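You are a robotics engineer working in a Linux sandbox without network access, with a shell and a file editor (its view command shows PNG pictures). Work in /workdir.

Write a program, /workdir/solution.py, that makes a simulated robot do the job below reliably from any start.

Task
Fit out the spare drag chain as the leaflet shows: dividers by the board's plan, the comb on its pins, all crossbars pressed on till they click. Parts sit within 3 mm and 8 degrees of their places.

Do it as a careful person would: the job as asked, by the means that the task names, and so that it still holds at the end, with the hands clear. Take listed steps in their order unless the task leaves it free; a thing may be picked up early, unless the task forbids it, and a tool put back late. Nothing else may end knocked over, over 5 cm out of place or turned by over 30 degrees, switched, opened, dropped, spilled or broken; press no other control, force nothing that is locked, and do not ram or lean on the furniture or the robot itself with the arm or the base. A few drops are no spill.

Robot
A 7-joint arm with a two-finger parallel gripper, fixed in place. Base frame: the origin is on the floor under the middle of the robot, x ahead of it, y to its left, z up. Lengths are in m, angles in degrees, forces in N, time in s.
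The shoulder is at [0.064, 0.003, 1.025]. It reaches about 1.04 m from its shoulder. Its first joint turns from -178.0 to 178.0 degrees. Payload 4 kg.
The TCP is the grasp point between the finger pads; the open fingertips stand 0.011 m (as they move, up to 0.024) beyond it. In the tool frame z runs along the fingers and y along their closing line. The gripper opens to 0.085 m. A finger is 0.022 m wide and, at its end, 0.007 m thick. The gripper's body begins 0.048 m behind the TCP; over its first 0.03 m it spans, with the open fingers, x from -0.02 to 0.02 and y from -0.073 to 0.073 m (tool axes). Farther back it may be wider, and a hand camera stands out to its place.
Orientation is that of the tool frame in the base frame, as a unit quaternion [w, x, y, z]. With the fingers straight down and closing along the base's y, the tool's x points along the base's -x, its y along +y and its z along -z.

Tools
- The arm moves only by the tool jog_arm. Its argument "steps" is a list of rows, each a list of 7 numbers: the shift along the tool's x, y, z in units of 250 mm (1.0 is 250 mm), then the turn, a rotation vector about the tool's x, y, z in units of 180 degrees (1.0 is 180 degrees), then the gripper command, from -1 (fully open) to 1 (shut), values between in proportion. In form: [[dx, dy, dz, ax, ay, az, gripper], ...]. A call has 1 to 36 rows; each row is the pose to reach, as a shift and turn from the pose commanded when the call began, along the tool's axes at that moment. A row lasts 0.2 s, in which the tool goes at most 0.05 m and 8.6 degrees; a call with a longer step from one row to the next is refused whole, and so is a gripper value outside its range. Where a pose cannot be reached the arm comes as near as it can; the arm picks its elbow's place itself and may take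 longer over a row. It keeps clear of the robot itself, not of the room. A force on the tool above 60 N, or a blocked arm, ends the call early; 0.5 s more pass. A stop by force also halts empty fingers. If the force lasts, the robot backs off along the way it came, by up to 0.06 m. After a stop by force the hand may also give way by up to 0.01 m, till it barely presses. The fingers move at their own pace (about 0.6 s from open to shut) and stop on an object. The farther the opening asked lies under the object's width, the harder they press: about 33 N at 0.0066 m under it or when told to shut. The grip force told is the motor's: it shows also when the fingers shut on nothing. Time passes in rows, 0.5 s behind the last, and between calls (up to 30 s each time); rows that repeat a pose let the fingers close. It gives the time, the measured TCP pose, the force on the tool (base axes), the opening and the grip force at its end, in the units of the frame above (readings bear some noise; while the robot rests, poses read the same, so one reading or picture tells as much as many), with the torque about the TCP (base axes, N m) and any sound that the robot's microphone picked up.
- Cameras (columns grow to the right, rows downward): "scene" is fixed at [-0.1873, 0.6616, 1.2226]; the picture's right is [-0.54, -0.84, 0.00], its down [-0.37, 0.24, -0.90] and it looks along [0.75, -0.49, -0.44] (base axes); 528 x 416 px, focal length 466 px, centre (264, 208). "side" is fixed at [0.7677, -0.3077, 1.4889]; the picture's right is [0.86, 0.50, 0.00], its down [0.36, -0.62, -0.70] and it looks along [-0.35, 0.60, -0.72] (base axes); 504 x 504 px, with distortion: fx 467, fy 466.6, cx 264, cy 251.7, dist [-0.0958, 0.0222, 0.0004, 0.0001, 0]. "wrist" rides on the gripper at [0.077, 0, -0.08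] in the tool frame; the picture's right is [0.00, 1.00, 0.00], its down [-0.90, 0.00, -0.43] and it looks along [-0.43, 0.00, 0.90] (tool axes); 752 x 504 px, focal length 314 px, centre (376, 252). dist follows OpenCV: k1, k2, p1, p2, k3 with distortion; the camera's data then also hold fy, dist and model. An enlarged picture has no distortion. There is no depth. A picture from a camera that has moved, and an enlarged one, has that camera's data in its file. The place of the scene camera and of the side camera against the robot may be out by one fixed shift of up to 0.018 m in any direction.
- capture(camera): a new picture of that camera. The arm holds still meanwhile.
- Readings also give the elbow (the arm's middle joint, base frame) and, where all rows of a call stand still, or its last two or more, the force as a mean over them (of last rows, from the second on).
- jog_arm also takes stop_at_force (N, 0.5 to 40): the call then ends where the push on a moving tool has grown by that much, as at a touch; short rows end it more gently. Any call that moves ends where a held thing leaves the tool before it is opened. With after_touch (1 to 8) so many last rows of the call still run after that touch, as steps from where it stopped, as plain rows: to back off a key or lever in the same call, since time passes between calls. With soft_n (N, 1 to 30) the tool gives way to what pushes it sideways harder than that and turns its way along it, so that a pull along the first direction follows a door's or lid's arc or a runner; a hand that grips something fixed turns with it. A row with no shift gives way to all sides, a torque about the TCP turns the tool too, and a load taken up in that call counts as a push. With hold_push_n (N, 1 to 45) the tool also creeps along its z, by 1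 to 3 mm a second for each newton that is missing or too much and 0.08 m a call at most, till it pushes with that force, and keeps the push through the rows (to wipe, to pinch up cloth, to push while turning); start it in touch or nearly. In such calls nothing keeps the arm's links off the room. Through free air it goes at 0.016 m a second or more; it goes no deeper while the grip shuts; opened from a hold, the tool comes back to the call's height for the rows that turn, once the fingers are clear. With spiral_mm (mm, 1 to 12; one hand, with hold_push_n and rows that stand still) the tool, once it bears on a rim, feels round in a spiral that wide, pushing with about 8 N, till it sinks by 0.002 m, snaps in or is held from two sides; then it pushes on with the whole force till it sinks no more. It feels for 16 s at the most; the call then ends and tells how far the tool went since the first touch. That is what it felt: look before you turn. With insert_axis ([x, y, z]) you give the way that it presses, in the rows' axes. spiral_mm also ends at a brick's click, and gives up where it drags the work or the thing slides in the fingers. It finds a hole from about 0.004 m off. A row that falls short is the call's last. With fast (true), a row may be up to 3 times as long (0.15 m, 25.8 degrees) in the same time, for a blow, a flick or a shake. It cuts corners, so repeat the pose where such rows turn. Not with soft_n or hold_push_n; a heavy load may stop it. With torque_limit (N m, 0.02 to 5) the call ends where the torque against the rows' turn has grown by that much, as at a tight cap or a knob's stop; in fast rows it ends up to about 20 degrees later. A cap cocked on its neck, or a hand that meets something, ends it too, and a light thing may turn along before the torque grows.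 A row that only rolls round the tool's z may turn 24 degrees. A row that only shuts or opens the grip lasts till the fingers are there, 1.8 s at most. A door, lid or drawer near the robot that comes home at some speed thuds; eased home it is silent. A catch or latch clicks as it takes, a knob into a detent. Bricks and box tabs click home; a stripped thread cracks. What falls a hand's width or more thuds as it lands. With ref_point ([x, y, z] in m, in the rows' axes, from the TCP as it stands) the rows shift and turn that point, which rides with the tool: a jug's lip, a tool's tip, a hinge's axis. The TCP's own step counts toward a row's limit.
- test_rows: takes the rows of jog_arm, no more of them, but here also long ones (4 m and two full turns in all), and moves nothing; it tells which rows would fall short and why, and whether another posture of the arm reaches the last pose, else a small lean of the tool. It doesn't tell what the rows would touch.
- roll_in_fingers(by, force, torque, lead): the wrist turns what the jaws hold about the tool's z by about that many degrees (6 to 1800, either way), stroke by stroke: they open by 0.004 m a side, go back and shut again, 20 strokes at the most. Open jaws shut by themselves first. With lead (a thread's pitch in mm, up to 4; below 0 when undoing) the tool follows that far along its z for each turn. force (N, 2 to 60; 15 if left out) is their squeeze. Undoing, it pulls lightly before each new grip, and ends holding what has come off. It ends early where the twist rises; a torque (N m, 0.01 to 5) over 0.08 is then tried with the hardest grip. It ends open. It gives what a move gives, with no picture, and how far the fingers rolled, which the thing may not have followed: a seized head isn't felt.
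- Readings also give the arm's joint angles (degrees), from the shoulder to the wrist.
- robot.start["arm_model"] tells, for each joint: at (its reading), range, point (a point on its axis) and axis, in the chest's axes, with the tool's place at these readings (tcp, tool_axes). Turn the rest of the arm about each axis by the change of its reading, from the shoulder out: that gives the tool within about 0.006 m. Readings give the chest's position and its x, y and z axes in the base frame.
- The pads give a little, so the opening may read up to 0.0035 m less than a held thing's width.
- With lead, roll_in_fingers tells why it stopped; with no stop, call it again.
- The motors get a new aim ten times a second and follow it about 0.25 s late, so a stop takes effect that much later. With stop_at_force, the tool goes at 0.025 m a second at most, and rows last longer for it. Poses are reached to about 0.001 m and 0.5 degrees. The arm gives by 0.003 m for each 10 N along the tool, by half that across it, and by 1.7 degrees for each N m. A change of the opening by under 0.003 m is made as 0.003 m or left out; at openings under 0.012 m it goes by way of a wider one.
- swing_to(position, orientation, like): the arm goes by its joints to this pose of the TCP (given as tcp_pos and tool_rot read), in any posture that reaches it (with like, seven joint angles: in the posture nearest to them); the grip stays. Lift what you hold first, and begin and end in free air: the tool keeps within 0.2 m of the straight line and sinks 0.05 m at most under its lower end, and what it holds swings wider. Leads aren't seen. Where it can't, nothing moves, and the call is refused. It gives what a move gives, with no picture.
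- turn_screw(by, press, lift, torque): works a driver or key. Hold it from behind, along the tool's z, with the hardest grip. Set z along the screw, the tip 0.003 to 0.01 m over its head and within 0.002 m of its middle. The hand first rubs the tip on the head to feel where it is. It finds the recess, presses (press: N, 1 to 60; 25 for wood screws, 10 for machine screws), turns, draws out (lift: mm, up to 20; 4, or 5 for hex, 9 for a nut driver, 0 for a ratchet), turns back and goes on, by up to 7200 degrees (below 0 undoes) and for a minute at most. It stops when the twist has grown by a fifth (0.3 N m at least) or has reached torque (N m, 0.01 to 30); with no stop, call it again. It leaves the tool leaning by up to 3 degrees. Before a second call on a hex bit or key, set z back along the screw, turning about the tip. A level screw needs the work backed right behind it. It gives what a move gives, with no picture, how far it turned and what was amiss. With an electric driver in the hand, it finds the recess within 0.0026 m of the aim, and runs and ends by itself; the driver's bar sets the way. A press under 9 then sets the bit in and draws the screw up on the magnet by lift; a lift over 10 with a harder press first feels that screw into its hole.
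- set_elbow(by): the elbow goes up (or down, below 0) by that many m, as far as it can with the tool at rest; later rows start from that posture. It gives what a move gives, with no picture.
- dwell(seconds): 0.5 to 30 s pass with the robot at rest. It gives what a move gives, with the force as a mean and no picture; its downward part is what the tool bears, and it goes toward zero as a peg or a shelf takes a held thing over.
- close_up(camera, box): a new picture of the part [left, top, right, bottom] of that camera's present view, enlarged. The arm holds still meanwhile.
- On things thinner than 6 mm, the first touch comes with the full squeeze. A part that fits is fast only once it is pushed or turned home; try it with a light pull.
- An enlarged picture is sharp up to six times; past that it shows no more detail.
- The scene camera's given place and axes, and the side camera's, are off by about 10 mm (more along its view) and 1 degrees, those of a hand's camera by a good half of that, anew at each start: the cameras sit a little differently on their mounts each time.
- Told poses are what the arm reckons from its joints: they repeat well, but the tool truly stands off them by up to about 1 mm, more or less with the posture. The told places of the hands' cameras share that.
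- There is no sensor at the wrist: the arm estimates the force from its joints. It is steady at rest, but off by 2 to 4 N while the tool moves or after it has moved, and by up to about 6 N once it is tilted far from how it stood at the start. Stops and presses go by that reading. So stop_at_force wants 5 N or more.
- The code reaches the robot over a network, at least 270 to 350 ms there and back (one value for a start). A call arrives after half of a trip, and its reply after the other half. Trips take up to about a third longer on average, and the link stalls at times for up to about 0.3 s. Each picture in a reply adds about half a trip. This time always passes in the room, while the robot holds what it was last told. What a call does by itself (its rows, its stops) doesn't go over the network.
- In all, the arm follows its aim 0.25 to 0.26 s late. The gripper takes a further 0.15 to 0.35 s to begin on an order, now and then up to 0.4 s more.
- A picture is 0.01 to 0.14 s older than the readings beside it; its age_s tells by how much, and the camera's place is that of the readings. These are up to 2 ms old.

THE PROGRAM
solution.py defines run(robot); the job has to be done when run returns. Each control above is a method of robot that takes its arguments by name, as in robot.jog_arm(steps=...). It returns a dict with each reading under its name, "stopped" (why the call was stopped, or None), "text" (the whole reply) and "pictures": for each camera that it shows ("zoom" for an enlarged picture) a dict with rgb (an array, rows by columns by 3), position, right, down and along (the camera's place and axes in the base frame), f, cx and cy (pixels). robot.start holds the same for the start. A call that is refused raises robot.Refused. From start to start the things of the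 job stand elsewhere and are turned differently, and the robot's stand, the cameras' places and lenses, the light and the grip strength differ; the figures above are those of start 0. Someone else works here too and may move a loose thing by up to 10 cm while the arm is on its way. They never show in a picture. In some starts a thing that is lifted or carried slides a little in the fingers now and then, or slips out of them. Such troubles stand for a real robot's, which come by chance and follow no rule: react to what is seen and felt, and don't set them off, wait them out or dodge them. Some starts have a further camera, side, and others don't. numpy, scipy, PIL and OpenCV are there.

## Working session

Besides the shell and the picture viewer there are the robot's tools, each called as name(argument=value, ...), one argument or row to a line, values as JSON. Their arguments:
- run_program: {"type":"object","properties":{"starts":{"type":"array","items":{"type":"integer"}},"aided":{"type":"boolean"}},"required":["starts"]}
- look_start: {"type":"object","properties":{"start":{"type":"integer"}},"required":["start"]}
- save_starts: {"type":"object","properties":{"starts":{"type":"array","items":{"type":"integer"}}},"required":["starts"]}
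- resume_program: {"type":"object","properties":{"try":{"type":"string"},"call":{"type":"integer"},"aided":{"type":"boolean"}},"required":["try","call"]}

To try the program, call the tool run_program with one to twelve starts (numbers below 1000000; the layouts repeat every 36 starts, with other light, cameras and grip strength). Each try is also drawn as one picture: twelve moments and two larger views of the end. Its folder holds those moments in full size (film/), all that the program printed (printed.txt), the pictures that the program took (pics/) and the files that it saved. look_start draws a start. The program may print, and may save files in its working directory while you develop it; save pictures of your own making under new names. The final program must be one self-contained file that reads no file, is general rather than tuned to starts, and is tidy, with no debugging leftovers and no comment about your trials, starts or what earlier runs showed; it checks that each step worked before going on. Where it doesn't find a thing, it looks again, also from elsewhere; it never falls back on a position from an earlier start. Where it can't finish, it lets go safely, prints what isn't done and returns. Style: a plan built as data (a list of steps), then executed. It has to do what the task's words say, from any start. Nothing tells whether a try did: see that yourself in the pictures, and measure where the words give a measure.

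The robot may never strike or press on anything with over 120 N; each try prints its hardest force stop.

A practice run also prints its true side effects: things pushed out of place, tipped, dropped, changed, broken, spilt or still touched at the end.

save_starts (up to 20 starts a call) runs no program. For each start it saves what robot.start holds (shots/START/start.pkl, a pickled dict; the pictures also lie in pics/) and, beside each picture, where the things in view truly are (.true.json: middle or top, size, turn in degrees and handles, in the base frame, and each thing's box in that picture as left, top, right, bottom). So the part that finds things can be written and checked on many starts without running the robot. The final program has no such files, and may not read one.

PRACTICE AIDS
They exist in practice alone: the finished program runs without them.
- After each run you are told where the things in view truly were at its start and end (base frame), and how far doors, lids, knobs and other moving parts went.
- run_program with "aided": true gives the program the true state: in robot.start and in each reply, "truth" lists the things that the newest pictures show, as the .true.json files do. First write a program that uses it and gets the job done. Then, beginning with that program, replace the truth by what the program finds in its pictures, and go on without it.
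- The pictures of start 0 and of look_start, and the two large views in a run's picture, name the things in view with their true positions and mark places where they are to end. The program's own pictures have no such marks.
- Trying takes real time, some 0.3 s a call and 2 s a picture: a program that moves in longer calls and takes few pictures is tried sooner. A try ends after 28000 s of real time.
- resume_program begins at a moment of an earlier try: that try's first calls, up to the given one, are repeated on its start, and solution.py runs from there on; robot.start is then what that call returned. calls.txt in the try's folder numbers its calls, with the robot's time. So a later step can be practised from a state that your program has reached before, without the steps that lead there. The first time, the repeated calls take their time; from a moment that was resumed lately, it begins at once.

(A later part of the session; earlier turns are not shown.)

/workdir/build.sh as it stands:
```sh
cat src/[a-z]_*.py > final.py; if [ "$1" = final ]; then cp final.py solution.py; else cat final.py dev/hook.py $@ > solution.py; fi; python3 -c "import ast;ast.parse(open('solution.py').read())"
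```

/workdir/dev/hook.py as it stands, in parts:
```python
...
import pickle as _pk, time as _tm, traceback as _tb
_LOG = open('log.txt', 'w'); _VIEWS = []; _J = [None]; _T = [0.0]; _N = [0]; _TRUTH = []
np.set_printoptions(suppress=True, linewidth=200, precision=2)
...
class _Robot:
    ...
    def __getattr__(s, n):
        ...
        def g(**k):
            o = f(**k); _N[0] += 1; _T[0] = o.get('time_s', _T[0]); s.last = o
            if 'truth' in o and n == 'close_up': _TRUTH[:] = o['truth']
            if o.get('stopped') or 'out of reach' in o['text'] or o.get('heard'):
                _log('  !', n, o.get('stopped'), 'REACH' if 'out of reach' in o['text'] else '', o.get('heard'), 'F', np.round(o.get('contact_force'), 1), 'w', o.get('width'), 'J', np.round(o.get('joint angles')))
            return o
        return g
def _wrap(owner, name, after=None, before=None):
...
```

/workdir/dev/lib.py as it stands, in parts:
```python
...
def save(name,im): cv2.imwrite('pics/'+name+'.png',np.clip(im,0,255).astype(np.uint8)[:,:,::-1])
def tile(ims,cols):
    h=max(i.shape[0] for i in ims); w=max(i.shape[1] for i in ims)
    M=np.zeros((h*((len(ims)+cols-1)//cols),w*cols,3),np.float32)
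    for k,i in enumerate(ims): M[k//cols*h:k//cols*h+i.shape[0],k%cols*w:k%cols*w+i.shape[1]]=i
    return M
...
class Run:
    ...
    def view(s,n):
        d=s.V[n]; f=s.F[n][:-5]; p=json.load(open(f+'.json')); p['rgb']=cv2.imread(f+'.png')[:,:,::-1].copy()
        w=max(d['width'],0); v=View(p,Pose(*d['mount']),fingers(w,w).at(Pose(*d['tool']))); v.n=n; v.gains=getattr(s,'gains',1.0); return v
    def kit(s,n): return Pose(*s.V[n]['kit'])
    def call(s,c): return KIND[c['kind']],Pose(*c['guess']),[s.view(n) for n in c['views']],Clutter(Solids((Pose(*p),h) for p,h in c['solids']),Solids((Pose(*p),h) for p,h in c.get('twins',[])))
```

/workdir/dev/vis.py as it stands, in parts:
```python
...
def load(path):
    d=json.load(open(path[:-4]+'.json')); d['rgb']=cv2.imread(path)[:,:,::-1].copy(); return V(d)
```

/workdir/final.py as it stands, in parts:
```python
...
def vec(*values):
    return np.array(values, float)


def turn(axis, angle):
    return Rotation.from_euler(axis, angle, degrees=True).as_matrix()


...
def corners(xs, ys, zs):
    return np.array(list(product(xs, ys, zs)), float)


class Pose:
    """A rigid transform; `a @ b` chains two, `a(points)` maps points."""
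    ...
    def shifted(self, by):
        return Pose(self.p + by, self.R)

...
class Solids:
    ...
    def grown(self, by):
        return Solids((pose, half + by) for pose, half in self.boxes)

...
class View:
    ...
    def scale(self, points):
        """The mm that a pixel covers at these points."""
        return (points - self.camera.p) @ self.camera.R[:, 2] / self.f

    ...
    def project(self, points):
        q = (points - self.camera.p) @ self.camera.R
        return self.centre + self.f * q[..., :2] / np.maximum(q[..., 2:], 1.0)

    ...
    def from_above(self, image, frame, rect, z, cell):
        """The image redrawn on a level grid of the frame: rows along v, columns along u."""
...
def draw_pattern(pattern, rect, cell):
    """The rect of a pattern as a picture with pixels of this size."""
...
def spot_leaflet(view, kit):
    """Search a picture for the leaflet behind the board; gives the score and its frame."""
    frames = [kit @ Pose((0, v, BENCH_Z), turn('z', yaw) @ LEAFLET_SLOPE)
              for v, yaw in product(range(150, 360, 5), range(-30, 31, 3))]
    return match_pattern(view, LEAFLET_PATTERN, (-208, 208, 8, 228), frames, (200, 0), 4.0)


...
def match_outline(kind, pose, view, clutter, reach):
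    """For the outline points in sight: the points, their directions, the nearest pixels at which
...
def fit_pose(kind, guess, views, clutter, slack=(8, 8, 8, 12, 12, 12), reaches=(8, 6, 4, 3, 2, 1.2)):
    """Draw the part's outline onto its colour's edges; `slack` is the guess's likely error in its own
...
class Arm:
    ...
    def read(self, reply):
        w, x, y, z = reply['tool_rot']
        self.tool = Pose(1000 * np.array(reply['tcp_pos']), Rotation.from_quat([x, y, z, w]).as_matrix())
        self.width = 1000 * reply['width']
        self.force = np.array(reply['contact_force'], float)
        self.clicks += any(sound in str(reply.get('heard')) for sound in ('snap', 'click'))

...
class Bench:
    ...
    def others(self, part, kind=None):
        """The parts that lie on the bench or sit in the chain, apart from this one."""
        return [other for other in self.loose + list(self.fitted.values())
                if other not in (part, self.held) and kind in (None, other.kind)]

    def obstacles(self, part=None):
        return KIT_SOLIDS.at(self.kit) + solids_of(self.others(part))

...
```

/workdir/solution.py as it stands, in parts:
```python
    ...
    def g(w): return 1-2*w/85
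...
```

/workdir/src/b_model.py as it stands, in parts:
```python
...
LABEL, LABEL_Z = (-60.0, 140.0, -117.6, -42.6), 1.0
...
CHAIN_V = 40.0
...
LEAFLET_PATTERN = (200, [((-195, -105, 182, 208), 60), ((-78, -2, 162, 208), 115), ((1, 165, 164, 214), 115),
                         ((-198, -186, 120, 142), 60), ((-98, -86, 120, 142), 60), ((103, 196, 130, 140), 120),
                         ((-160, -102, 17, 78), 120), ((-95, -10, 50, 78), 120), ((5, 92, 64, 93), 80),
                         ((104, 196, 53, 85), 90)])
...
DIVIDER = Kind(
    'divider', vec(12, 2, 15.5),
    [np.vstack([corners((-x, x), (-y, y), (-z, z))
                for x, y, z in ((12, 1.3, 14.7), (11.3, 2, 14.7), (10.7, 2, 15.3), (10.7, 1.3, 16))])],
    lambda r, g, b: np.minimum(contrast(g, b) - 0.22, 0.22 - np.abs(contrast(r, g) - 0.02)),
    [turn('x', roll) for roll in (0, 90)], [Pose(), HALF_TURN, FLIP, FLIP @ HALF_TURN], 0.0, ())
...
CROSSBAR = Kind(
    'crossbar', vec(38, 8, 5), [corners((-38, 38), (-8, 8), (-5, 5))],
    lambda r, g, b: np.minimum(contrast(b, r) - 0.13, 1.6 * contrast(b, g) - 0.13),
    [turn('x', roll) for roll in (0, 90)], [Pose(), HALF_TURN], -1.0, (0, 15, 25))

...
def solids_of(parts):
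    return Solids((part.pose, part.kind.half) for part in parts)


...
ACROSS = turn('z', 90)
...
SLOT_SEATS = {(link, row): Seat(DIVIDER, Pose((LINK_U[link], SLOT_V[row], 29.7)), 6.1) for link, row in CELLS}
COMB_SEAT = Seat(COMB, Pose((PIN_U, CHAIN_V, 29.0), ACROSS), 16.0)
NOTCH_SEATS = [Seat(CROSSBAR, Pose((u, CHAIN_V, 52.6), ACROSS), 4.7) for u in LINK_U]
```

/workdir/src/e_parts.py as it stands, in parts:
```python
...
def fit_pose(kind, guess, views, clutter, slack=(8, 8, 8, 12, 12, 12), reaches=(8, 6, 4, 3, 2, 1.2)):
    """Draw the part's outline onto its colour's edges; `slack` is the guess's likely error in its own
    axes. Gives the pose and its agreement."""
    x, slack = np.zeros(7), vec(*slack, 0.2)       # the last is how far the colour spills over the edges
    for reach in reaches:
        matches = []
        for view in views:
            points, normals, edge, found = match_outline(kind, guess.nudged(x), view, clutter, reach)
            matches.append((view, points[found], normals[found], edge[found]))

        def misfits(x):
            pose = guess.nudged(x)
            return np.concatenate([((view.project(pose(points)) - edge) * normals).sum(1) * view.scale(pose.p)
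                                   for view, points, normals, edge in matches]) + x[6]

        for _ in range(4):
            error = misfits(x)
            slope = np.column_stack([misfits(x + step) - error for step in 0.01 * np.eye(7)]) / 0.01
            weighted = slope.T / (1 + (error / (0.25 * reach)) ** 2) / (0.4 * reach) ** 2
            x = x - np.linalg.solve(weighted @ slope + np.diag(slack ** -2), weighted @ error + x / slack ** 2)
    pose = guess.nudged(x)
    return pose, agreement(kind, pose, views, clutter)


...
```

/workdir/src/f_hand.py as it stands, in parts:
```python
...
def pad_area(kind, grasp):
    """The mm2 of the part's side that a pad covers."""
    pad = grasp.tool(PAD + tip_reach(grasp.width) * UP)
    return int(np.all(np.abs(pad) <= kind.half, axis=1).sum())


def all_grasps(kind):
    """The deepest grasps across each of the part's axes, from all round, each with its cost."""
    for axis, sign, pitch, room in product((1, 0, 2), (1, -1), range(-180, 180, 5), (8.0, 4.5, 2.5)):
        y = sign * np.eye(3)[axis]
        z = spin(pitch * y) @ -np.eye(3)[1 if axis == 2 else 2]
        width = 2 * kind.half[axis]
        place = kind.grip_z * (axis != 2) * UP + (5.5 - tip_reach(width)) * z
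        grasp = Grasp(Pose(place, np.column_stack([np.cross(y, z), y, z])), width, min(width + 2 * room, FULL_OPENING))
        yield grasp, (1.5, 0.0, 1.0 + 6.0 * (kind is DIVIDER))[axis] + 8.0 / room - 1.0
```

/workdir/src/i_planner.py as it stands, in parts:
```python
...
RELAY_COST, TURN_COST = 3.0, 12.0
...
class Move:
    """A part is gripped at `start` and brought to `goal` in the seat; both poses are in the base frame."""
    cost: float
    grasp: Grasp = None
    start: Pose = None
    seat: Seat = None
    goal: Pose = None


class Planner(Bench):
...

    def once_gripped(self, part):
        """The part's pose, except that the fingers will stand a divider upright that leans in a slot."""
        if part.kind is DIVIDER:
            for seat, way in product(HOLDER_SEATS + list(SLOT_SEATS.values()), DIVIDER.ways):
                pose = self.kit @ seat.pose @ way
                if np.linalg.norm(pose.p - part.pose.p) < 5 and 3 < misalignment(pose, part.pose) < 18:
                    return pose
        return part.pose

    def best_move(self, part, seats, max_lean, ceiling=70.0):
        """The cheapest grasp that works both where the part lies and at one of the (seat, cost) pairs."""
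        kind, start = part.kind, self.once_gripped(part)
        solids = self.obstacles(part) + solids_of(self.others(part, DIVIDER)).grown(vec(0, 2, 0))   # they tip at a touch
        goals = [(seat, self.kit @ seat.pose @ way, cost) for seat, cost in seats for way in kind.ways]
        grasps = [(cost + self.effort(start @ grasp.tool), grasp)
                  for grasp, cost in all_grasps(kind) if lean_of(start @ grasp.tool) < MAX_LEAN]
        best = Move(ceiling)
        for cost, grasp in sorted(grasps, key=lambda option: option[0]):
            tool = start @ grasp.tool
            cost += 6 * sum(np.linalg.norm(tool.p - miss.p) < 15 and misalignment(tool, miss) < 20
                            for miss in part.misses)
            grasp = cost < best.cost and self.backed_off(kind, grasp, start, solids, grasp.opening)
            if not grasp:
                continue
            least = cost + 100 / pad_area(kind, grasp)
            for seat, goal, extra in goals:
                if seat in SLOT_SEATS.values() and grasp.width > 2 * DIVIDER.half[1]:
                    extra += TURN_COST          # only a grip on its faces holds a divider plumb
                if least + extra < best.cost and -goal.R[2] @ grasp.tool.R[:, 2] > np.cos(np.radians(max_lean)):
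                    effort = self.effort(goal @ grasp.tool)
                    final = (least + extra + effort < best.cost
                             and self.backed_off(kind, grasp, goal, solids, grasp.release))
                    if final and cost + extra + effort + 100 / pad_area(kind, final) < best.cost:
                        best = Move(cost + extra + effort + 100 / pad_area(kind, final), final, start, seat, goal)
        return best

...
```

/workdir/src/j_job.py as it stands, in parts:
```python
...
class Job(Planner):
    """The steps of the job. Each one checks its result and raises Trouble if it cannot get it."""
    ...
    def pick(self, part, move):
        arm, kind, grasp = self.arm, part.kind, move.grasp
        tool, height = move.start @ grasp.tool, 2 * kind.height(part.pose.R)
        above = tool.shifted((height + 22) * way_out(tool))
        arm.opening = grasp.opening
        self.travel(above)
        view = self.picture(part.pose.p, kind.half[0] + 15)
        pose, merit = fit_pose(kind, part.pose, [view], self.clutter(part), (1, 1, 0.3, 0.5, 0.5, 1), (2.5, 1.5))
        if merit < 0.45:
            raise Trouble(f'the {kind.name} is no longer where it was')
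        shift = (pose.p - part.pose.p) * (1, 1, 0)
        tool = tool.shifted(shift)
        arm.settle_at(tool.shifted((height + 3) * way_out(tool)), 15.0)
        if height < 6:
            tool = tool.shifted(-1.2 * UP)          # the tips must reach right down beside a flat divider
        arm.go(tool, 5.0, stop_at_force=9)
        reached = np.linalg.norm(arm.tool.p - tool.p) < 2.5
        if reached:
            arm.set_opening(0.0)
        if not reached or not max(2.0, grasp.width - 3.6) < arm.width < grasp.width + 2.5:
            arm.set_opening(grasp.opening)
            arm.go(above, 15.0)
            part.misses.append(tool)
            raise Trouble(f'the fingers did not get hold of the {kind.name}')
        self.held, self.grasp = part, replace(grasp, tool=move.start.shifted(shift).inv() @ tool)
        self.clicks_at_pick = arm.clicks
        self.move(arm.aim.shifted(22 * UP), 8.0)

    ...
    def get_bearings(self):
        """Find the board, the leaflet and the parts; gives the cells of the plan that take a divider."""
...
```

```bash
cd /workdir && cat > dev/t14.py <<'EOF'
exec(open('dev/lib.py').read())
rows={}
for d in sorted(sum((glob.glob(f'runs/{a}_start*') for a in sys.argv[1:]),[])):
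    V,C=pickle.load(open(d+'/dev.pkl','rb')); V={v['n']:v for v in V}; prev=None
    H={}
    for c in C:
        if c['by']=='measure_hold': H.setdefault(c['views'][0],[]).append(c)
    for n,cs in H.items():
        v=V[n]; tool=Pose(*v['tool']); g=Pose(*cs[0]['guess'])
        T=[t for t in v['truth'] if cs[0]['kind'] in t['name']]
        if not T: continue
        t=min(T,key=lambda t:np.linalg.norm(1000*np.array(t['centre'])-g.p)); tp=1000*np.array(t['centre'])
        rows.setdefault(cs[0]['kind'],[]).append((d[5:],n,(tp-g.p)@tool.R,[(Pose(*c['pose']).p-g.p)@tool.R for c in cs],[c['merit'] for c in cs],t['tilt']))
for k,r in rows.items():
    e=np.array([x[2] for x in r]); print(k,len(r),'true-guess (tool axes)',np.median(e,0),e.std(0))
    for i in range(len(r[0][3])):
        f=np.array([x[2]-x[3][i] for x in r]); print('   true-fit',i,np.median(f,0),f.std(0))
    for x in r:
        if np.linalg.norm(x[2]-np.median(e,0))>2.2 or np.linalg.norm(x[2]-x[3][-1])>3.5: print('   ',x[0],x[1],x[2].round(1),[a.round(1) for a in x[3]],np.round(x[4],2),x[5])
EOF
python3 dev/t14.py 014 017 | sed 's/array//g'
```

```text
divider 92 true-guess (tool axes) [-0.08  0.07  0.18] [1.03 0.42 0.97]
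   true-fit 0 [0.01 0.03 0.2 ] [0.94 0.43 0.9 ]
   true-fit 1 [ 0.19  0.05 -0.02] [0.92 0.53 0.95]
    014_start13 186 [ 2.1 -0.6  1.5] [([ 1.4, -0.1,  1.2]), ([ 0.4, -0.3,  1.6])] [0.59 0.69] 4
    014_start13 191 [ 2.9 -0.1 -0.4] [([0.1, 0.1, 0. ]), ([-0.5,  0.1, -3.8])] [0.66 0.79] 1
    014_start13 198 [ 2.8 -0.3  3.8] [([ 0.3, -0. ,  0.5]), ([ 0.1, -0.1,  0.7])] [0.79 0.84] 12
    014_start13 205 [ 3.  -0.2  2.6] [([-0.2,  0.1, -0.2]), ([-0.3,  0.2, -0.1])] [0.83 0.83] 10
    014_start13 212 [ 1.8 -0.6  2.8] [([-0.3, -0.1, -0.2]), ([-0.5, -0.1, -0. ])] [0.85 0.86] 10
    014_start13 219 [ 2.9 -0.5  2.7] [([ 0.1, -0.2, -0. ]), ([ 0.1, -0.3, -0.1])] [0.79 0.81] 10
    014_start13 224 [ 2.6 -0.5  2.7] [([0.2, 0.1, 0.2]), ([0. , 0.2, 0.4])] [0.81 0.84] 12
    014_start13 231 [ 2.2 -0.8  2.9] [([-0.1,  0.1, -0.1]), ([-0.2,  0.1, -0. ])] [0.84 0.84] 10
    017_start13 142 [ 1.2  0.7 -1.6] [([-0.2, -0.1, -0.2]), ([-0.4, -0.1, -0.1])] [0.7  0.72] 1
    017_start28 150 [-2.3  0.  -0.5] [([-0.7,  0. , -0.7]), ([-1.6,  0.3, -0.1])] [0.56 0.62] 2
comb 29 true-guess (tool axes) [ 0.79  0.2  -0.01] [0.89 0.56 0.73]
   true-fit 0 [ 0.71  0.22 -0.19] [0.73 0.54 0.69]
   true-fit 1 [ 0.85  0.27 -0.36] [0.7  0.58 0.7 ]
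    017_start13 194 [ 1.  -1.1  2. ] [([ 0.2, -0.3,  1.4]), ([-0.7, -0.4,  3. ])] [0.78 0.8 ] 1
    017_start35 235 [-1.5 -0.8  1.4] [([-1. , -0.4,  0.1]), ([-1.6, -0.4,  1. ])] [0.76 0.8 ] 0
crossbar 77 true-guess (tool axes) [ 0.21 -0.07  1.07] [0.95 0.54 1.16]
   true-fit 0 [-0.18 -0.02  1.12] [0.83 0.61 1.05]
   true-fit 1 [-0.7   0.    2.26] [0.86 0.72 0.82]
    014_start1 241 [0.3 0.3 2.2] [([ 0.9, -0. , -0. ]), ([ 1.6,  0. , -1.2])] [0.81 0.81] 2
    014_start1 370 [0.1 0.1 1. ] [([ 1. , -0.3, -0.5]), ([ 1.9, -0.3, -2.1])] [0.77 0.79] 1
    014_start14 316 [-0.7  0.1  0.9] [([ 0.9, -0.3, -0.5]), ([ 1.7, -0.4, -2. ])] [0.83 0.81] 1
    014_start2 319 [ 2.1 -0.   3.6] [([0.5, 0.5, 0.4]), ([3.1, 0.7, 0.4])] [0.51 0.77] 0
    014_start2 333 [-1.3 -0.4  2.7] [([-0.1,  0.4,  0.2]), ([-0.1,  0.4,  0.2])] [0.75 0.76] 2
    014_start2 340 [-0.5 -0.5  3.2] [([-0.4,  0.1,  0.1]), ([-0.2,  0.1, -0.2])] [0.76 0.74] 1
    014_start23 362 [0.5 0.6 1.6] [([ 0.8, -0.5, -0.3]), ([ 1.7, -0.6, -1.7])] [0.75 0.77] 0
    014_start23 430 [ 1.7 -0.6 -2.2] [([ 0.3, -0.3, -0.3]), ([ 2.9, -1. , -4.7])] [0.45 0.81] 3
    014_start6 245 [2.3 0.7 1. ] [([0.8, 0.2, 0.1]), ([ 1.3,  0.2, -1.2])] [0.76 0.81] 1
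    014_start6 342 [0.  0.1 1.6] [([ 0.2,  0.1, -0.3]), ([ 1.2,  0.2, -2.2])] [0.77 0.77] 0
    017_start2 431 [ 0.6 -0.5  6.2] [([1.6, 0.3, 1.1]), ([0.9, 0.3, 3.5])] [0.54 0.74] 0
    017_start28 286 [-1.7  1.2  2.9] [([ 0.2, -0. , -0. ]), ([ 0.5, -0. , -0.6])] [0.86 0.84] 2
    017_start28 292 [-2.3  1.1  3.2] [([-0.1, -0.2, -0. ]), ([ 0. , -0.2, -0.1])] [0.86 0.86] 2
    017_start28 298 [-1.9  1.7  3.4] [([ 0.2,  0.1, -0. ]), ([ 0.7,  0.1, -0.8])] [0.87 0.84] 2
    017_start28 304 [-2.4  1.1  3.6] [([-0.2, -0.5,  0.3]), ([-0.4, -0.8,  0.4])] [0.78 0.86] 2
    017_start35 381 [-0.6 -0.2  1.4] [([ 0.8, -0.1,  0.2]), ([ 1.9, -0.2, -1.8])] [0.76 0.75] 1
```

```bash
cd /workdir && cat > dev/t15.py <<'EOF'
exec(open('dev/lib.py').read())
name=sys.argv[1]; data=[]
for d in sorted(sum((glob.glob(f'runs/{a}_start*') for a in sys.argv[2:]),[])):
    R=Run(d[5:]); best={}
    for c in R.C:
        if c['kind']==name and c['by'] in('best_fit','measure_hold','<listcomp>') and len(c['views'])<=2 and c['merit']>0.55:
            k=tuple(c['views'])
            if k not in best or c['merit']>best[k]['merit']: best[k]=c
    for k,c in list(best.items()):
        T=[t for t in R.V[k[-1]]['truth'] if name in t['name']]
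        if not T: continue
        kind,g,vs,S=R.call(c); pose=Pose(*c['pose']); tp=min((1000*np.array(t['centre']) for t in T),key=lambda p:np.linalg.norm(p-pose.p))
        if np.linalg.norm(tp-pose.p)>6: continue
        P=Pose(tp,pose.R); res={}
        for v in vs:
            pts,n,e,f=match_outline(kind,P,v,S,2.5); r=(((e-v.project(P(pts)))*n).sum(1)*v.scale(P.p))
            end=np.abs(np.abs(pts[:,0])-kind.half[0])<0.8; top=(P.R[2,2]*pts[:,2])>0
            for key,m in (('end top',end&top),('end low',end&~top),('side top',~end&top),('side low',~end&~top)):
                if (m&f).sum()>2: res.setdefault(key,[]).append(np.median(r[m&f]))
        data.append((d[5:],len(vs),{k:np.mean(v) for k,v in res.items()},vs[0].scale(P.p)))
for nv in (2,1):
  for run in sorted({x[0] for x in data}):
    D=[x for x in data if x[0]==run and x[1]==nv]
    if D: print(nv,run,len(D),round(D[0][3],2),{k:round(float(np.mean([x[2][k] for x in D if k in x[2]] or [np.nan])),2) for k in ('end top','end low','side top','side low')})
EOF
python3 dev/t15.py crossbar 014 017_start{2,13,28,35} 2>&1 | tail -30; python3 - <<'EOF'
import json,glob
print([t for t in json.load(open(glob.glob('/workdir/shots/1/pics/*scene*.true.json')[0]))['things'] if 'crossbar' in t['name'] or 'comb' in t['name']][:3])
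EOF
```

```text
2 014_start1 6 0.24 {'end top': 0.25, 'end low': -0.26, 'side top': 0.51, 'side low': -0.38}
2 014_start14 7 0.24 {'end top': 0.14, 'end low': -0.59, 'side top': 0.58, 'side low': -0.4}
2 014_start2 6 0.24 {'end top': -0.14, 'end low': -0.35, 'side top': 0.46, 'side low': -0.5}
2 014_start23 6 0.24 {'end top': 0.06, 'end low': -0.55, 'side top': 0.3, 'side low': -0.24}
2 014_start3 6 0.24 {'end top': -0.02, 'end low': -0.52, 'side top': 0.25, 'side low': -0.29}
2 014_start5 6 0.24 {'end top': -0.2, 'end low': -0.65, 'side top': 0.44, 'side low': -0.56}
2 014_start6 6 0.24 {'end top': 0.11, 'end low': 0.11, 'side top': 0.6, 'side low': -0.51}
1 014_start1 6 0.21 {'end top': 1.06, 'end low': 0.41, 'side top': 0.42, 'side low': nan}
1 014_start14 7 0.21 {'end top': 0.42, 'end low': 0.7, 'side top': 0.44, 'side low': -1.38}
1 014_start2 11 0.21 {'end top': 1.31, 'end low': -0.37, 'side top': 0.58, 'side low': nan}
1 014_start23 6 0.21 {'end top': 1.44, 'end low': -0.24, 'side top': 0.62, 'side low': nan}
1 014_start3 6 0.21 {'end top': 0.79, 'end low': 0.14, 'side top': 0.47, 'side low': nan}
1 014_start5 6 0.21 {'end top': 1.11, 'end low': -0.71, 'side top': 0.27, 'side low': nan}
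1 014_start6 6 0.21 {'end top': 1.61, 'end low': -1.01, 'side top': 0.44, 'side low': nan}
[{'name': 'strain relief comb', 'centre': [0.297, 0.239, 0.76], 'size': [0.016, 0.054, 0.026], 'yaw': 100.0, 'tilt': 15, 'foot_top_z': [0.74, 0.779], 'box': [197, 222, 228, 239]}, {'name': 'blue crossbar', 'centre': [0.654, 0.209, 0.754], 'size': [0.016, 0.076, 0.011], 'yaw': -45.0, 'tilt': 0, 'foot_top_z': [0.749, 0.76], 'box': [350, 291, 407, 303]}, {'name': 'blue crossbar', 'centre': [0.682, 0.18, 0.754], 'size': [0.016, 0.076, 0.011], 'yaw': -45.0, 'tilt': 0, 'foot_top_z': [0.749, 0.76], 'box': [357, 304, 417, 317]}]
```

```bash
cd /workdir && cat > dev/t16.py <<'EOF'
exec(open('dev/lib.py').read())
name=sys.argv[1]; data=[]
for d in sorted(sum((glob.glob(f'runs/{a}_start*' if 'start' not in a else f'runs/{a}') for a in sys.argv[2:]),[])):
    R=Run(d[5:]); best={}
    for c in R.C:
        if c['kind']==name and c['by'] in('best_fit','measure_hold','<listcomp>') and len(c['views'])<=2 and c['merit']>0.55:
            k=tuple(c['views'])
            if k not in best or c['merit']>best[k]['merit'] or c['by']=='measure_hold': best[k]=c
    for k,c in list(best.items()):
        T=[t for t in R.V[k[-1]]['truth'] if name in t['name']]
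        if not T: continue
        kind,g,vs,S=R.call(c); pose=Pose(*c['pose']); tp=min((1000*np.array(t['centre']) for t in T),key=lambda p:np.linalg.norm(p-pose.p))
        if np.linalg.norm(tp-pose.p)<6 and pose.R[2,2]>0.9: data.append((c,g,vs,S,tp,Pose(*R.V[k[-1]]['tool']).R if len(k)==1 else R.kit(k[0]).R))
kind=KIND[name]
for pieces in ([corners((-38,38),(-8,8),(-5,5))],[corners((-38,38),(-8,8),(-4.3,5.8))],[np.vstack([corners((-37.7,37.7),(-7.7,7.7),(-4.5,)),corners((-38.2,38.2),(-8,8),(5.8,))])],[np.vstack([corners((-38,38),(-8,8),(-4.2,)),corners((-38,38),(-8,8),(6.1,))])]):
    kind.pieces=pieces
    for nv in (2,1):
        E=[];M=[]
        for c,g,vs,S,tp,Rr in data:
            if len(vs)==nv:
                p,m=fit_pose(kind,g,vs,S,*c['args']); E.append((tp-p.p)@Rr); M.append(m)
        print(nv,len(E),np.median(E,0),np.std(E,0),np.percentile(M,[5,50]))
EOF
python3 dev/t16.py crossbar 014 017_start{2,13,28,35} 2>&1 | tail -30
```

```text
2 79 [ 0.28  0.26 -1.45] [0.67 0.68 0.54] [0.64 0.94]
1 77 [-0.7   0.    2.26] [0.86 0.72 0.82] [0.73 0.79]
2 79 [ 0.29  0.28 -0.69] [0.67 0.68 0.54] [0.62 0.94]
1 77 [-0.73 -0.01  1.61] [0.86 0.72 0.81] [0.73 0.79]
2 79 [ 0.29  0.28 -0.3 ] [0.67 0.68 0.55] [0.73 0.94]
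1 77 [-0.99 -0.    1.7 ] [0.9  0.72 0.85] [0.73 0.79]
2 79 [ 0.29  0.28 -0.47] [0.67 0.68 0.54] [0.6  0.93]
1 77 [-0.68 -0.01  1.32] [0.86 0.72 0.81] [0.73 0.79]
```

```bash
cd /workdir && sed -i 's/x, slack = np.zeros(7), vec(\*slack, 0.2) /x, slack = np.zeros(7), vec(*slack, SPILL) /' src/e_parts.py && python3 - <<'EOF'
s=open('/workdir/dev/t16.py').read()
s=s[:s.index('kind=KIND[name]')]+'''kind=KIND[name]
if name=='crossbar': kind.pieces=[np.vstack([corners((-37.7,37.7),(-7.7,7.7),(-4.5,)),corners((-38.2,38.2),(-8,8),(5.8,))])]
for SPILL in (0.2,0.6,0.02):
    for nv in (2,1):
        E=[];M=[]
        for c,g,vs,S,tp,Rr in data:
            if len(vs)==nv:
                p,m=fit_pose(kind,g,vs,S,*c['args']); E.append((tp-p.p)@Rr); M.append(m)
        print(SPILL,nv,len(E),np.median(E,0),np.std(E,0),np.percentile(M,[5,50]))
'''
open('/workdir/dev/t16.py','w').write(s)
EOF
python3 dev/t16.py crossbar 014 017_start{2,13,28,35} 2>&1 | tail; python3 dev/t16.py comb 014 017_start{2,13,28,35}; python3 - <<'EOF'
exec(open('dev/lib.py').read())
import re
for kind in ('crossbar','comb','divider'):
    Z=[];E=[]
    for d in glob.glob('runs/017_start*')+glob.glob('runs/014_start*'):
        for l in open(d+'/log.txt'):
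            if ('is_seen_in '+kind in l or 'is_seated '+kind in l):
                a=[np.array(x.split(),float) for x in re.findall(r'\[([-\d. ]+)\]',l.split(kind)[1])]
                if len(a)==3: Z.append((a[0][2],a[0][2]+a[2][2]))
    Z=np.array(Z); print(kind,len(Z),np.percentile(Z,[5,25,50,75,95],axis=0).T)
EOF
```

```text
0.2 2 79 [ 0.29  0.28 -0.3 ] [0.67 0.68 0.55] [0.73 0.94]
0.2 1 77 [-0.99 -0.    1.7 ] [0.9  0.72 0.85] [0.73 0.79]
0.6 2 79 [ 0.29  0.28 -0.3 ] [0.67 0.68 0.56] [0.73 0.94]
0.6 1 77 [-1.23 -0.    2.  ] [0.99 0.72 1.07] [0.69 0.78]
0.02 2 79 [ 0.29  0.31 -0.27] [0.67 0.7  0.47] [0.8  0.94]
0.02 1 77 [-0.58  0.01  0.84] [0.83 0.72 0.67] [0.77 0.8 ]
0.2 2 13 [-0.16 -0.32 -0.71] [0.58 0.58 0.37] [0.84 0.9 ]
0.2 1 27 [ 0.9   0.27 -0.36] [0.65 0.58 0.66] [0.75 0.81]
0.6 2 13 [-0.16 -0.32 -0.71] [0.58 0.58 0.37] [0.84 0.9 ]
0.6 1 27 [ 1.05  0.27 -0.67] [0.64 0.58 0.73] [0.74 0.8 ]
0.02 2 13 [-0.19 -0.32 -0.66] [0.59 0.58 0.38] [0.84 0.9 ]
0.02 1 27 [ 0.85  0.27 -0.2 ] [0.66 0.59 0.65] [0.75 0.82]
crossbar 83 [[-0.28  0.5   1.    1.3   1.89]
 [-0.5  -0.3   0.4   0.6   0.7 ]]
comb 15 [[-0.49 -0.15  0.2   0.35  0.59]
 [-0.63 -0.2   0.1   0.2   0.33]]
divider 102 [[-0.59 -0.2   0.    0.4   0.7 ]
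 [-1.39 -1.18 -0.6  -0.5  -0.4 ]]
```

```bash
cd /workdir && python3 - <<'EOF'
def sub(f,a,b):
    s=open(f).read(); assert s.count(a)==1,(f,a,s.count(a)); open(f,'w').write(s.replace(a,b))
sub('src/e_parts.py',"x, slack = np.zeros(7), vec(*slack, SPILL)       # the last is how far the colour spills over the edges","x, slack = np.zeros(6), vec(*slack)")
sub('src/e_parts.py',"for view, points, normals, edge in matches]) + x[6]","for view, points, normals, edge in matches])")
sub('src/e_parts.py',"0.01 * np.eye(7)","0.01 * np.eye(6)")
sub('src/b_model.py',"""    'crossbar', vec(38, 8, 5), [corners((-38, 38), (-8, 8), (-5, 5))],
""","""    'crossbar', vec(38, 8, 5),
    [np.vstack([corners((-x, x), (-y, y), (z,)) for x, y, z in ((37.7, 7.7, -4.5), (38.2, 8, 5.8))])],
""")
sub('src/b_model.py',"Pose((u, CHAIN_V, 52.6), ACROSS), 4.7)","Pose((u, CHAIN_V, 52.9), ACROSS), 4.2)")
s=open('src/i_planner.py').read()
a=s.index('    def once_gripped'); b=s.index('    def best_move'); s=s[:a]+s[b:]
open('src/i_planner.py','w').write(s)
sub('src/i_planner.py',"""        kind, start = part.kind, self.once_gripped(part)
        solids = self.obstacles(part) + solids_of(self.others(part, DIVIDER)).grown(vec(0, 2, 0))   # they tip at a touch
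""","""        kind, start = part.kind, part.pose
        standing = [other for other in self.others(part, DIVIDER) if abs(other.pose.R[2, 1]) < 0.5]
        solids = self.obstacles(part) + solids_of(standing).grown(vec(0, 4, 4))     # they tip at a touch
""")
sub('src/i_planner.py',"""                if seat in SLOT_SEATS.values() and grasp.width > 2 * DIVIDER.half[1]:
                    extra += TURN_COST          # only a grip on its faces holds a divider plumb
""","")
sub('src/i_planner.py',"least = cost + 100 / pad_area(kind, grasp)","least = cost + frailty(kind, grasp)")
sub('src/i_planner.py',"""                    if final and cost + extra + effort + 100 / pad_area(kind, final) < best.cost:
                        best = Move(cost + extra + effort + 100 / pad_area(kind, final), final, start, seat, goal)
""","""                    if final and cost + extra + effort + frailty(kind, final) < best.cost:
                        best = Move(cost + extra + effort + frailty(kind, final), final, seat, goal)
""")
sub('src/i_planner.py',"    start: Pose = None\n","")
sub('src/i_planner.py','"""A part is gripped at `start` and brought to `goal` in the seat; both poses are in the base frame."""','"""A part is gripped so and brought to `goal`, a pose in the base frame, in the seat."""')
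sub('src/j_job.py',"move.start @ grasp.tool, 2 *","part.pose @ grasp.tool, 2 *")
sub('src/j_job.py',"move.start.shifted(shift)","part.pose.shifted(shift)")
sub('src/f_hand.py','''def all_grasps(kind):''','''def frailty(kind, grasp):
    """The cost of a small hold."""
    return min((100 / pad_area(kind, grasp)) ** 2, 10 + 200 / pad_area(kind, grasp))


def all_grasps(kind):''')
sub('dev/hook.py',"            return o\n","            if 'joint angles' in o and n != 'close_up': print(_N[0], n, np.round(o['joint angles']).astype(int), np.round(o['tcp_pos'], 3), np.round(o['elbow'], 2), file=_JL, flush=True)\n            return o\n")
sub('dev/hook.py',"_LOG = open('log.txt', 'w');","_LOG = open('log.txt', 'w'); _JL = open('joints.txt', 'w');")
EOF
cat > dev/e9.py <<'EOF'

def _run(robot):
    j = Job(robot); j.get_bearings()
EOF
sh build.sh dev/e9.py; cat > dev/t17.py <<'EOF'
exec(open('dev/lib.py').read())
R=Run(sys.argv[1]); n=int(sys.argv[2]); v=R.view(n); kit=R.kit(n)
s,f=spot_leaflet(v,kit); print(s)
im,_=v.from_above(v.rgb,f,(-220,220,-10,310),LABEL_Z,0.5); d=draw_pattern(LEAFLET_PATTERN,(-220,220,-10,310),0.5)
save('m',tile([im[::-1],np.dstack([d[::-1]]*3)],2))
EOF
python3 dev/t17.py 017_start2 21
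```

```text
0.49407538771629333
```

run_program(
  starts=[7],
  aided=true,
)

```text
start 7: the program ran to its end; ended at 74 s after 25 calls; force stops 0; side effects: none; picture: runs/021_start7/film.png
truly, at the start (base frame, m): yellow divider middle [0.336, 0.484, 0.764], turned -45.0 degrees; yellow divider middle [0.301, 0.52, 0.764], turned -45.0 degrees; yellow divider middle [0.276, 0.424, 0.764], turned -45.0 degrees; yellow divider middle [0.24, 0.46, 0.764], turned -45.0 degrees; yellow divider middle [0.216, 0.364, 0.764], turned -45.0 degrees; yellow divider middle [0.18, 0.4, 0.764], turned -45.0 degrees; strain relief comb middle [0.247, 0.303, 0.762], turned 128.0 degrees; blue crossbar middle [0.619, 0.173, 0.754], turned -45.0 degrees; blue crossbar middle [0.702, 0.206, 0.754], turned -101.0 degrees; blue crossbar middle [0.789, 0.133, 0.745], turned -34.0 degrees; blue crossbar middle [0.527, 0.081, 0.754], turned -45.0 degrees; blue crossbar middle [0.555, 0.053, 0.754], turned -45.0 degrees; blue crossbar middle [0.679, 0.043, 0.745], turned -42.0 degrees; green hose plug middle [0.786, 0.071, 0.747], turned -45.0 degrees; green hose plug middle [0.818, 0.039, 0.747], turned -45.0 degrees; red hose plug middle [0.849, 0.008, 0.747], turned -45.0 degrees
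truly, at the end (base frame, m): yellow divider middle [0.336, 0.484, 0.764], turned -45.0 degrees; yellow divider middle [0.301, 0.52, 0.764], turned -45.0 degrees; yellow divider middle [0.276, 0.424, 0.764], turned -45.0 degrees; yellow divider middle [0.24, 0.46, 0.764], turned -45.0 degrees; yellow divider middle [0.216, 0.364, 0.764], turned -45.0 degrees; yellow divider middle [0.18, 0.4, 0.764], turned -45.0 degrees; strain relief comb middle [0.247, 0.303, 0.762], turned 128.0 degrees; blue crossbar middle [0.619, 0.173, 0.754], turned -45.0 degrees; blue crossbar middle [0.702, 0.206, 0.754], turned -101.0 degrees; blue crossbar middle [0.789, 0.133, 0.745], turned -34.0 degrees; blue crossbar middle [0.527, 0.081, 0.754], turned -45.0 degrees; blue crossbar middle [0.555, 0.053, 0.754], turned -45.0 degrees; blue crossbar middle [0.679, 0.043, 0.745], turned -42.0 degrees; chain leaflet middle [0.593, 0.473, 0.873], turned -45.0 degrees; spare drag chain middle [0.453, 0.297, 0.775], turned -45.0 degrees; chain kit board middle [0.424, 0.269, 0.748], turned -45.0 degrees
```

View /workdir/pics/m.png

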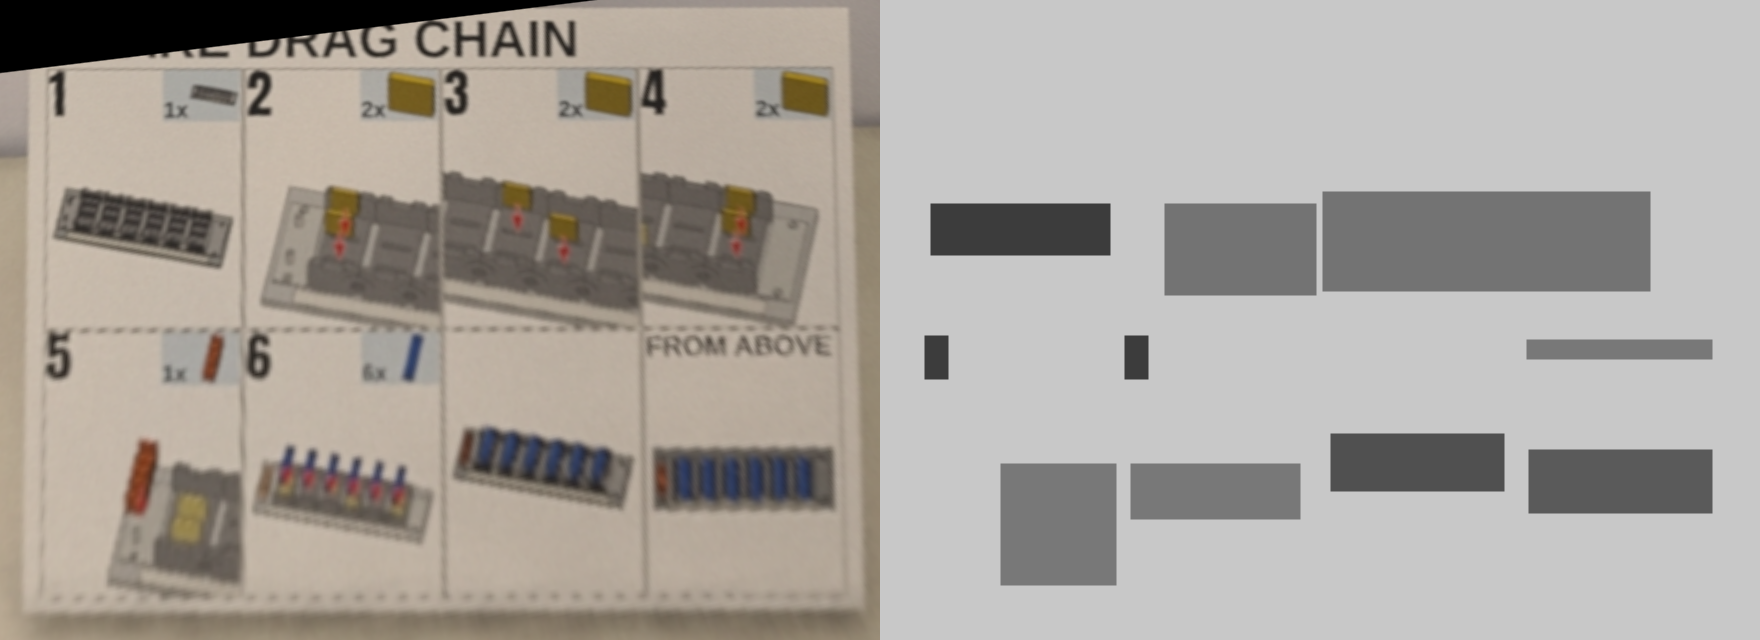

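```bash
cd /workdir && cat runs/021_start7/joints.txt
```

```text
1 jog_arm [  12   27   43   66  -18   94 -154] [ 0.53 -0.1   1.11] [0.25 0.03 1.4 ]
2 swing_to [21  2 -8 96  0 62  0] [0.44 0.21 1.11] [ 0.08 -0.    1.44]
4 jog_arm [ 12  12  -6 130 -25  33 104] [0.34 0.17 0.89] [0.15 0.01 1.44]
6 jog_arm [ 12  24  -2 108 -12  54  98] [0.42 0.14 0.9 ] [0.23 0.03 1.41]
8 jog_arm [ 42  23  23 108  -5  53   3] [0.42 0.14 0.9 ] [0.19 0.11 1.41]
10 jog_arm [  96   20   59  128   -8   30 -111] [0.34 0.21 0.89] [0.05 0.15 1.42]
12 jog_arm [156 -24  69 115  31  64 -34] [0.22 0.3  1.03] [ 0.22 -0.06  1.41]
14 jog_arm [144 -29  84 107  38  68 -37] [0.4  0.21 1.03] [ 0.23 -0.11  1.39]
16 jog_arm [124 -33  89 102  41  70 -38] [0.49 0.04 1.03] [ 0.19 -0.18  1.38]
18 jog_arm [155 -45 105  75  50  79 -32] [0.62 0.13 1.03] [ 0.33 -0.11  1.33]
20 jog_arm [139 -35  76 111  59  42 -30] [0.48 0.31 1.1 ] [ 0.24 -0.15  1.37]
22 jog_arm [132 -35  82 108  55  39 -40] [0.55 0.24 1.1 ] [ 0.23 -0.17  1.37]
24 jog_arm [159 -12  91 112  51  35 -65] [0.38 0.41 1.1 ] [ 0.14 -0.02  1.44]
```

```bash
cd /workdir && cat > dev/t17.py <<'EOF'
exec(open('dev/lib.py').read())
T={2:(675,631,-48),13:(694,538,-44),7:(593,473,-45),28:(634,693,-32),9:(457,756,-50)}
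acc=[]
for i,(x,y,yaw) in T.items():
    R=Run(f'017_start{i}'); v=R.view(21); Rr=turn('z',yaw)@LEAFLET_SLOPE
    f=Pose(vec(x,y,740)-turn('z',yaw)@vec(0,96.5,0),Rr)
    im,seen=v.from_above(v.rgb[...,2],f,(-220,220,-10,310),LABEL_Z,0.5); acc.append(np.where(seen,im/np.percentile(im,85)*200,np.nan))
im=np.nanmean(acc,0)[::-1]; im=np.dstack([np.nan_to_num(im)]*3).astype(np.uint8).copy()
im=cv2.resize(im,None,fx=1.5,fy=1.5)
for x in range(-200,201,50): cv2.putText(im,str(x),((x+220)*3-10,950),0,0.5,(255,0,0),1); cv2.line(im,((x+220)*3,0),((x+220)*3,935),(255,0,0),1)
for y in range(0,301,50): cv2.putText(im,str(y),(0,(310-y)*3),0,0.5,(255,0,0),1); cv2.line(im,(0,(310-y)*3),(1320,(310-y)*3),(255,0,0),1)
save('m',im)
EOF
python3 dev/t17.py 2>&1 | tail -3
```

```text
(no output)
```

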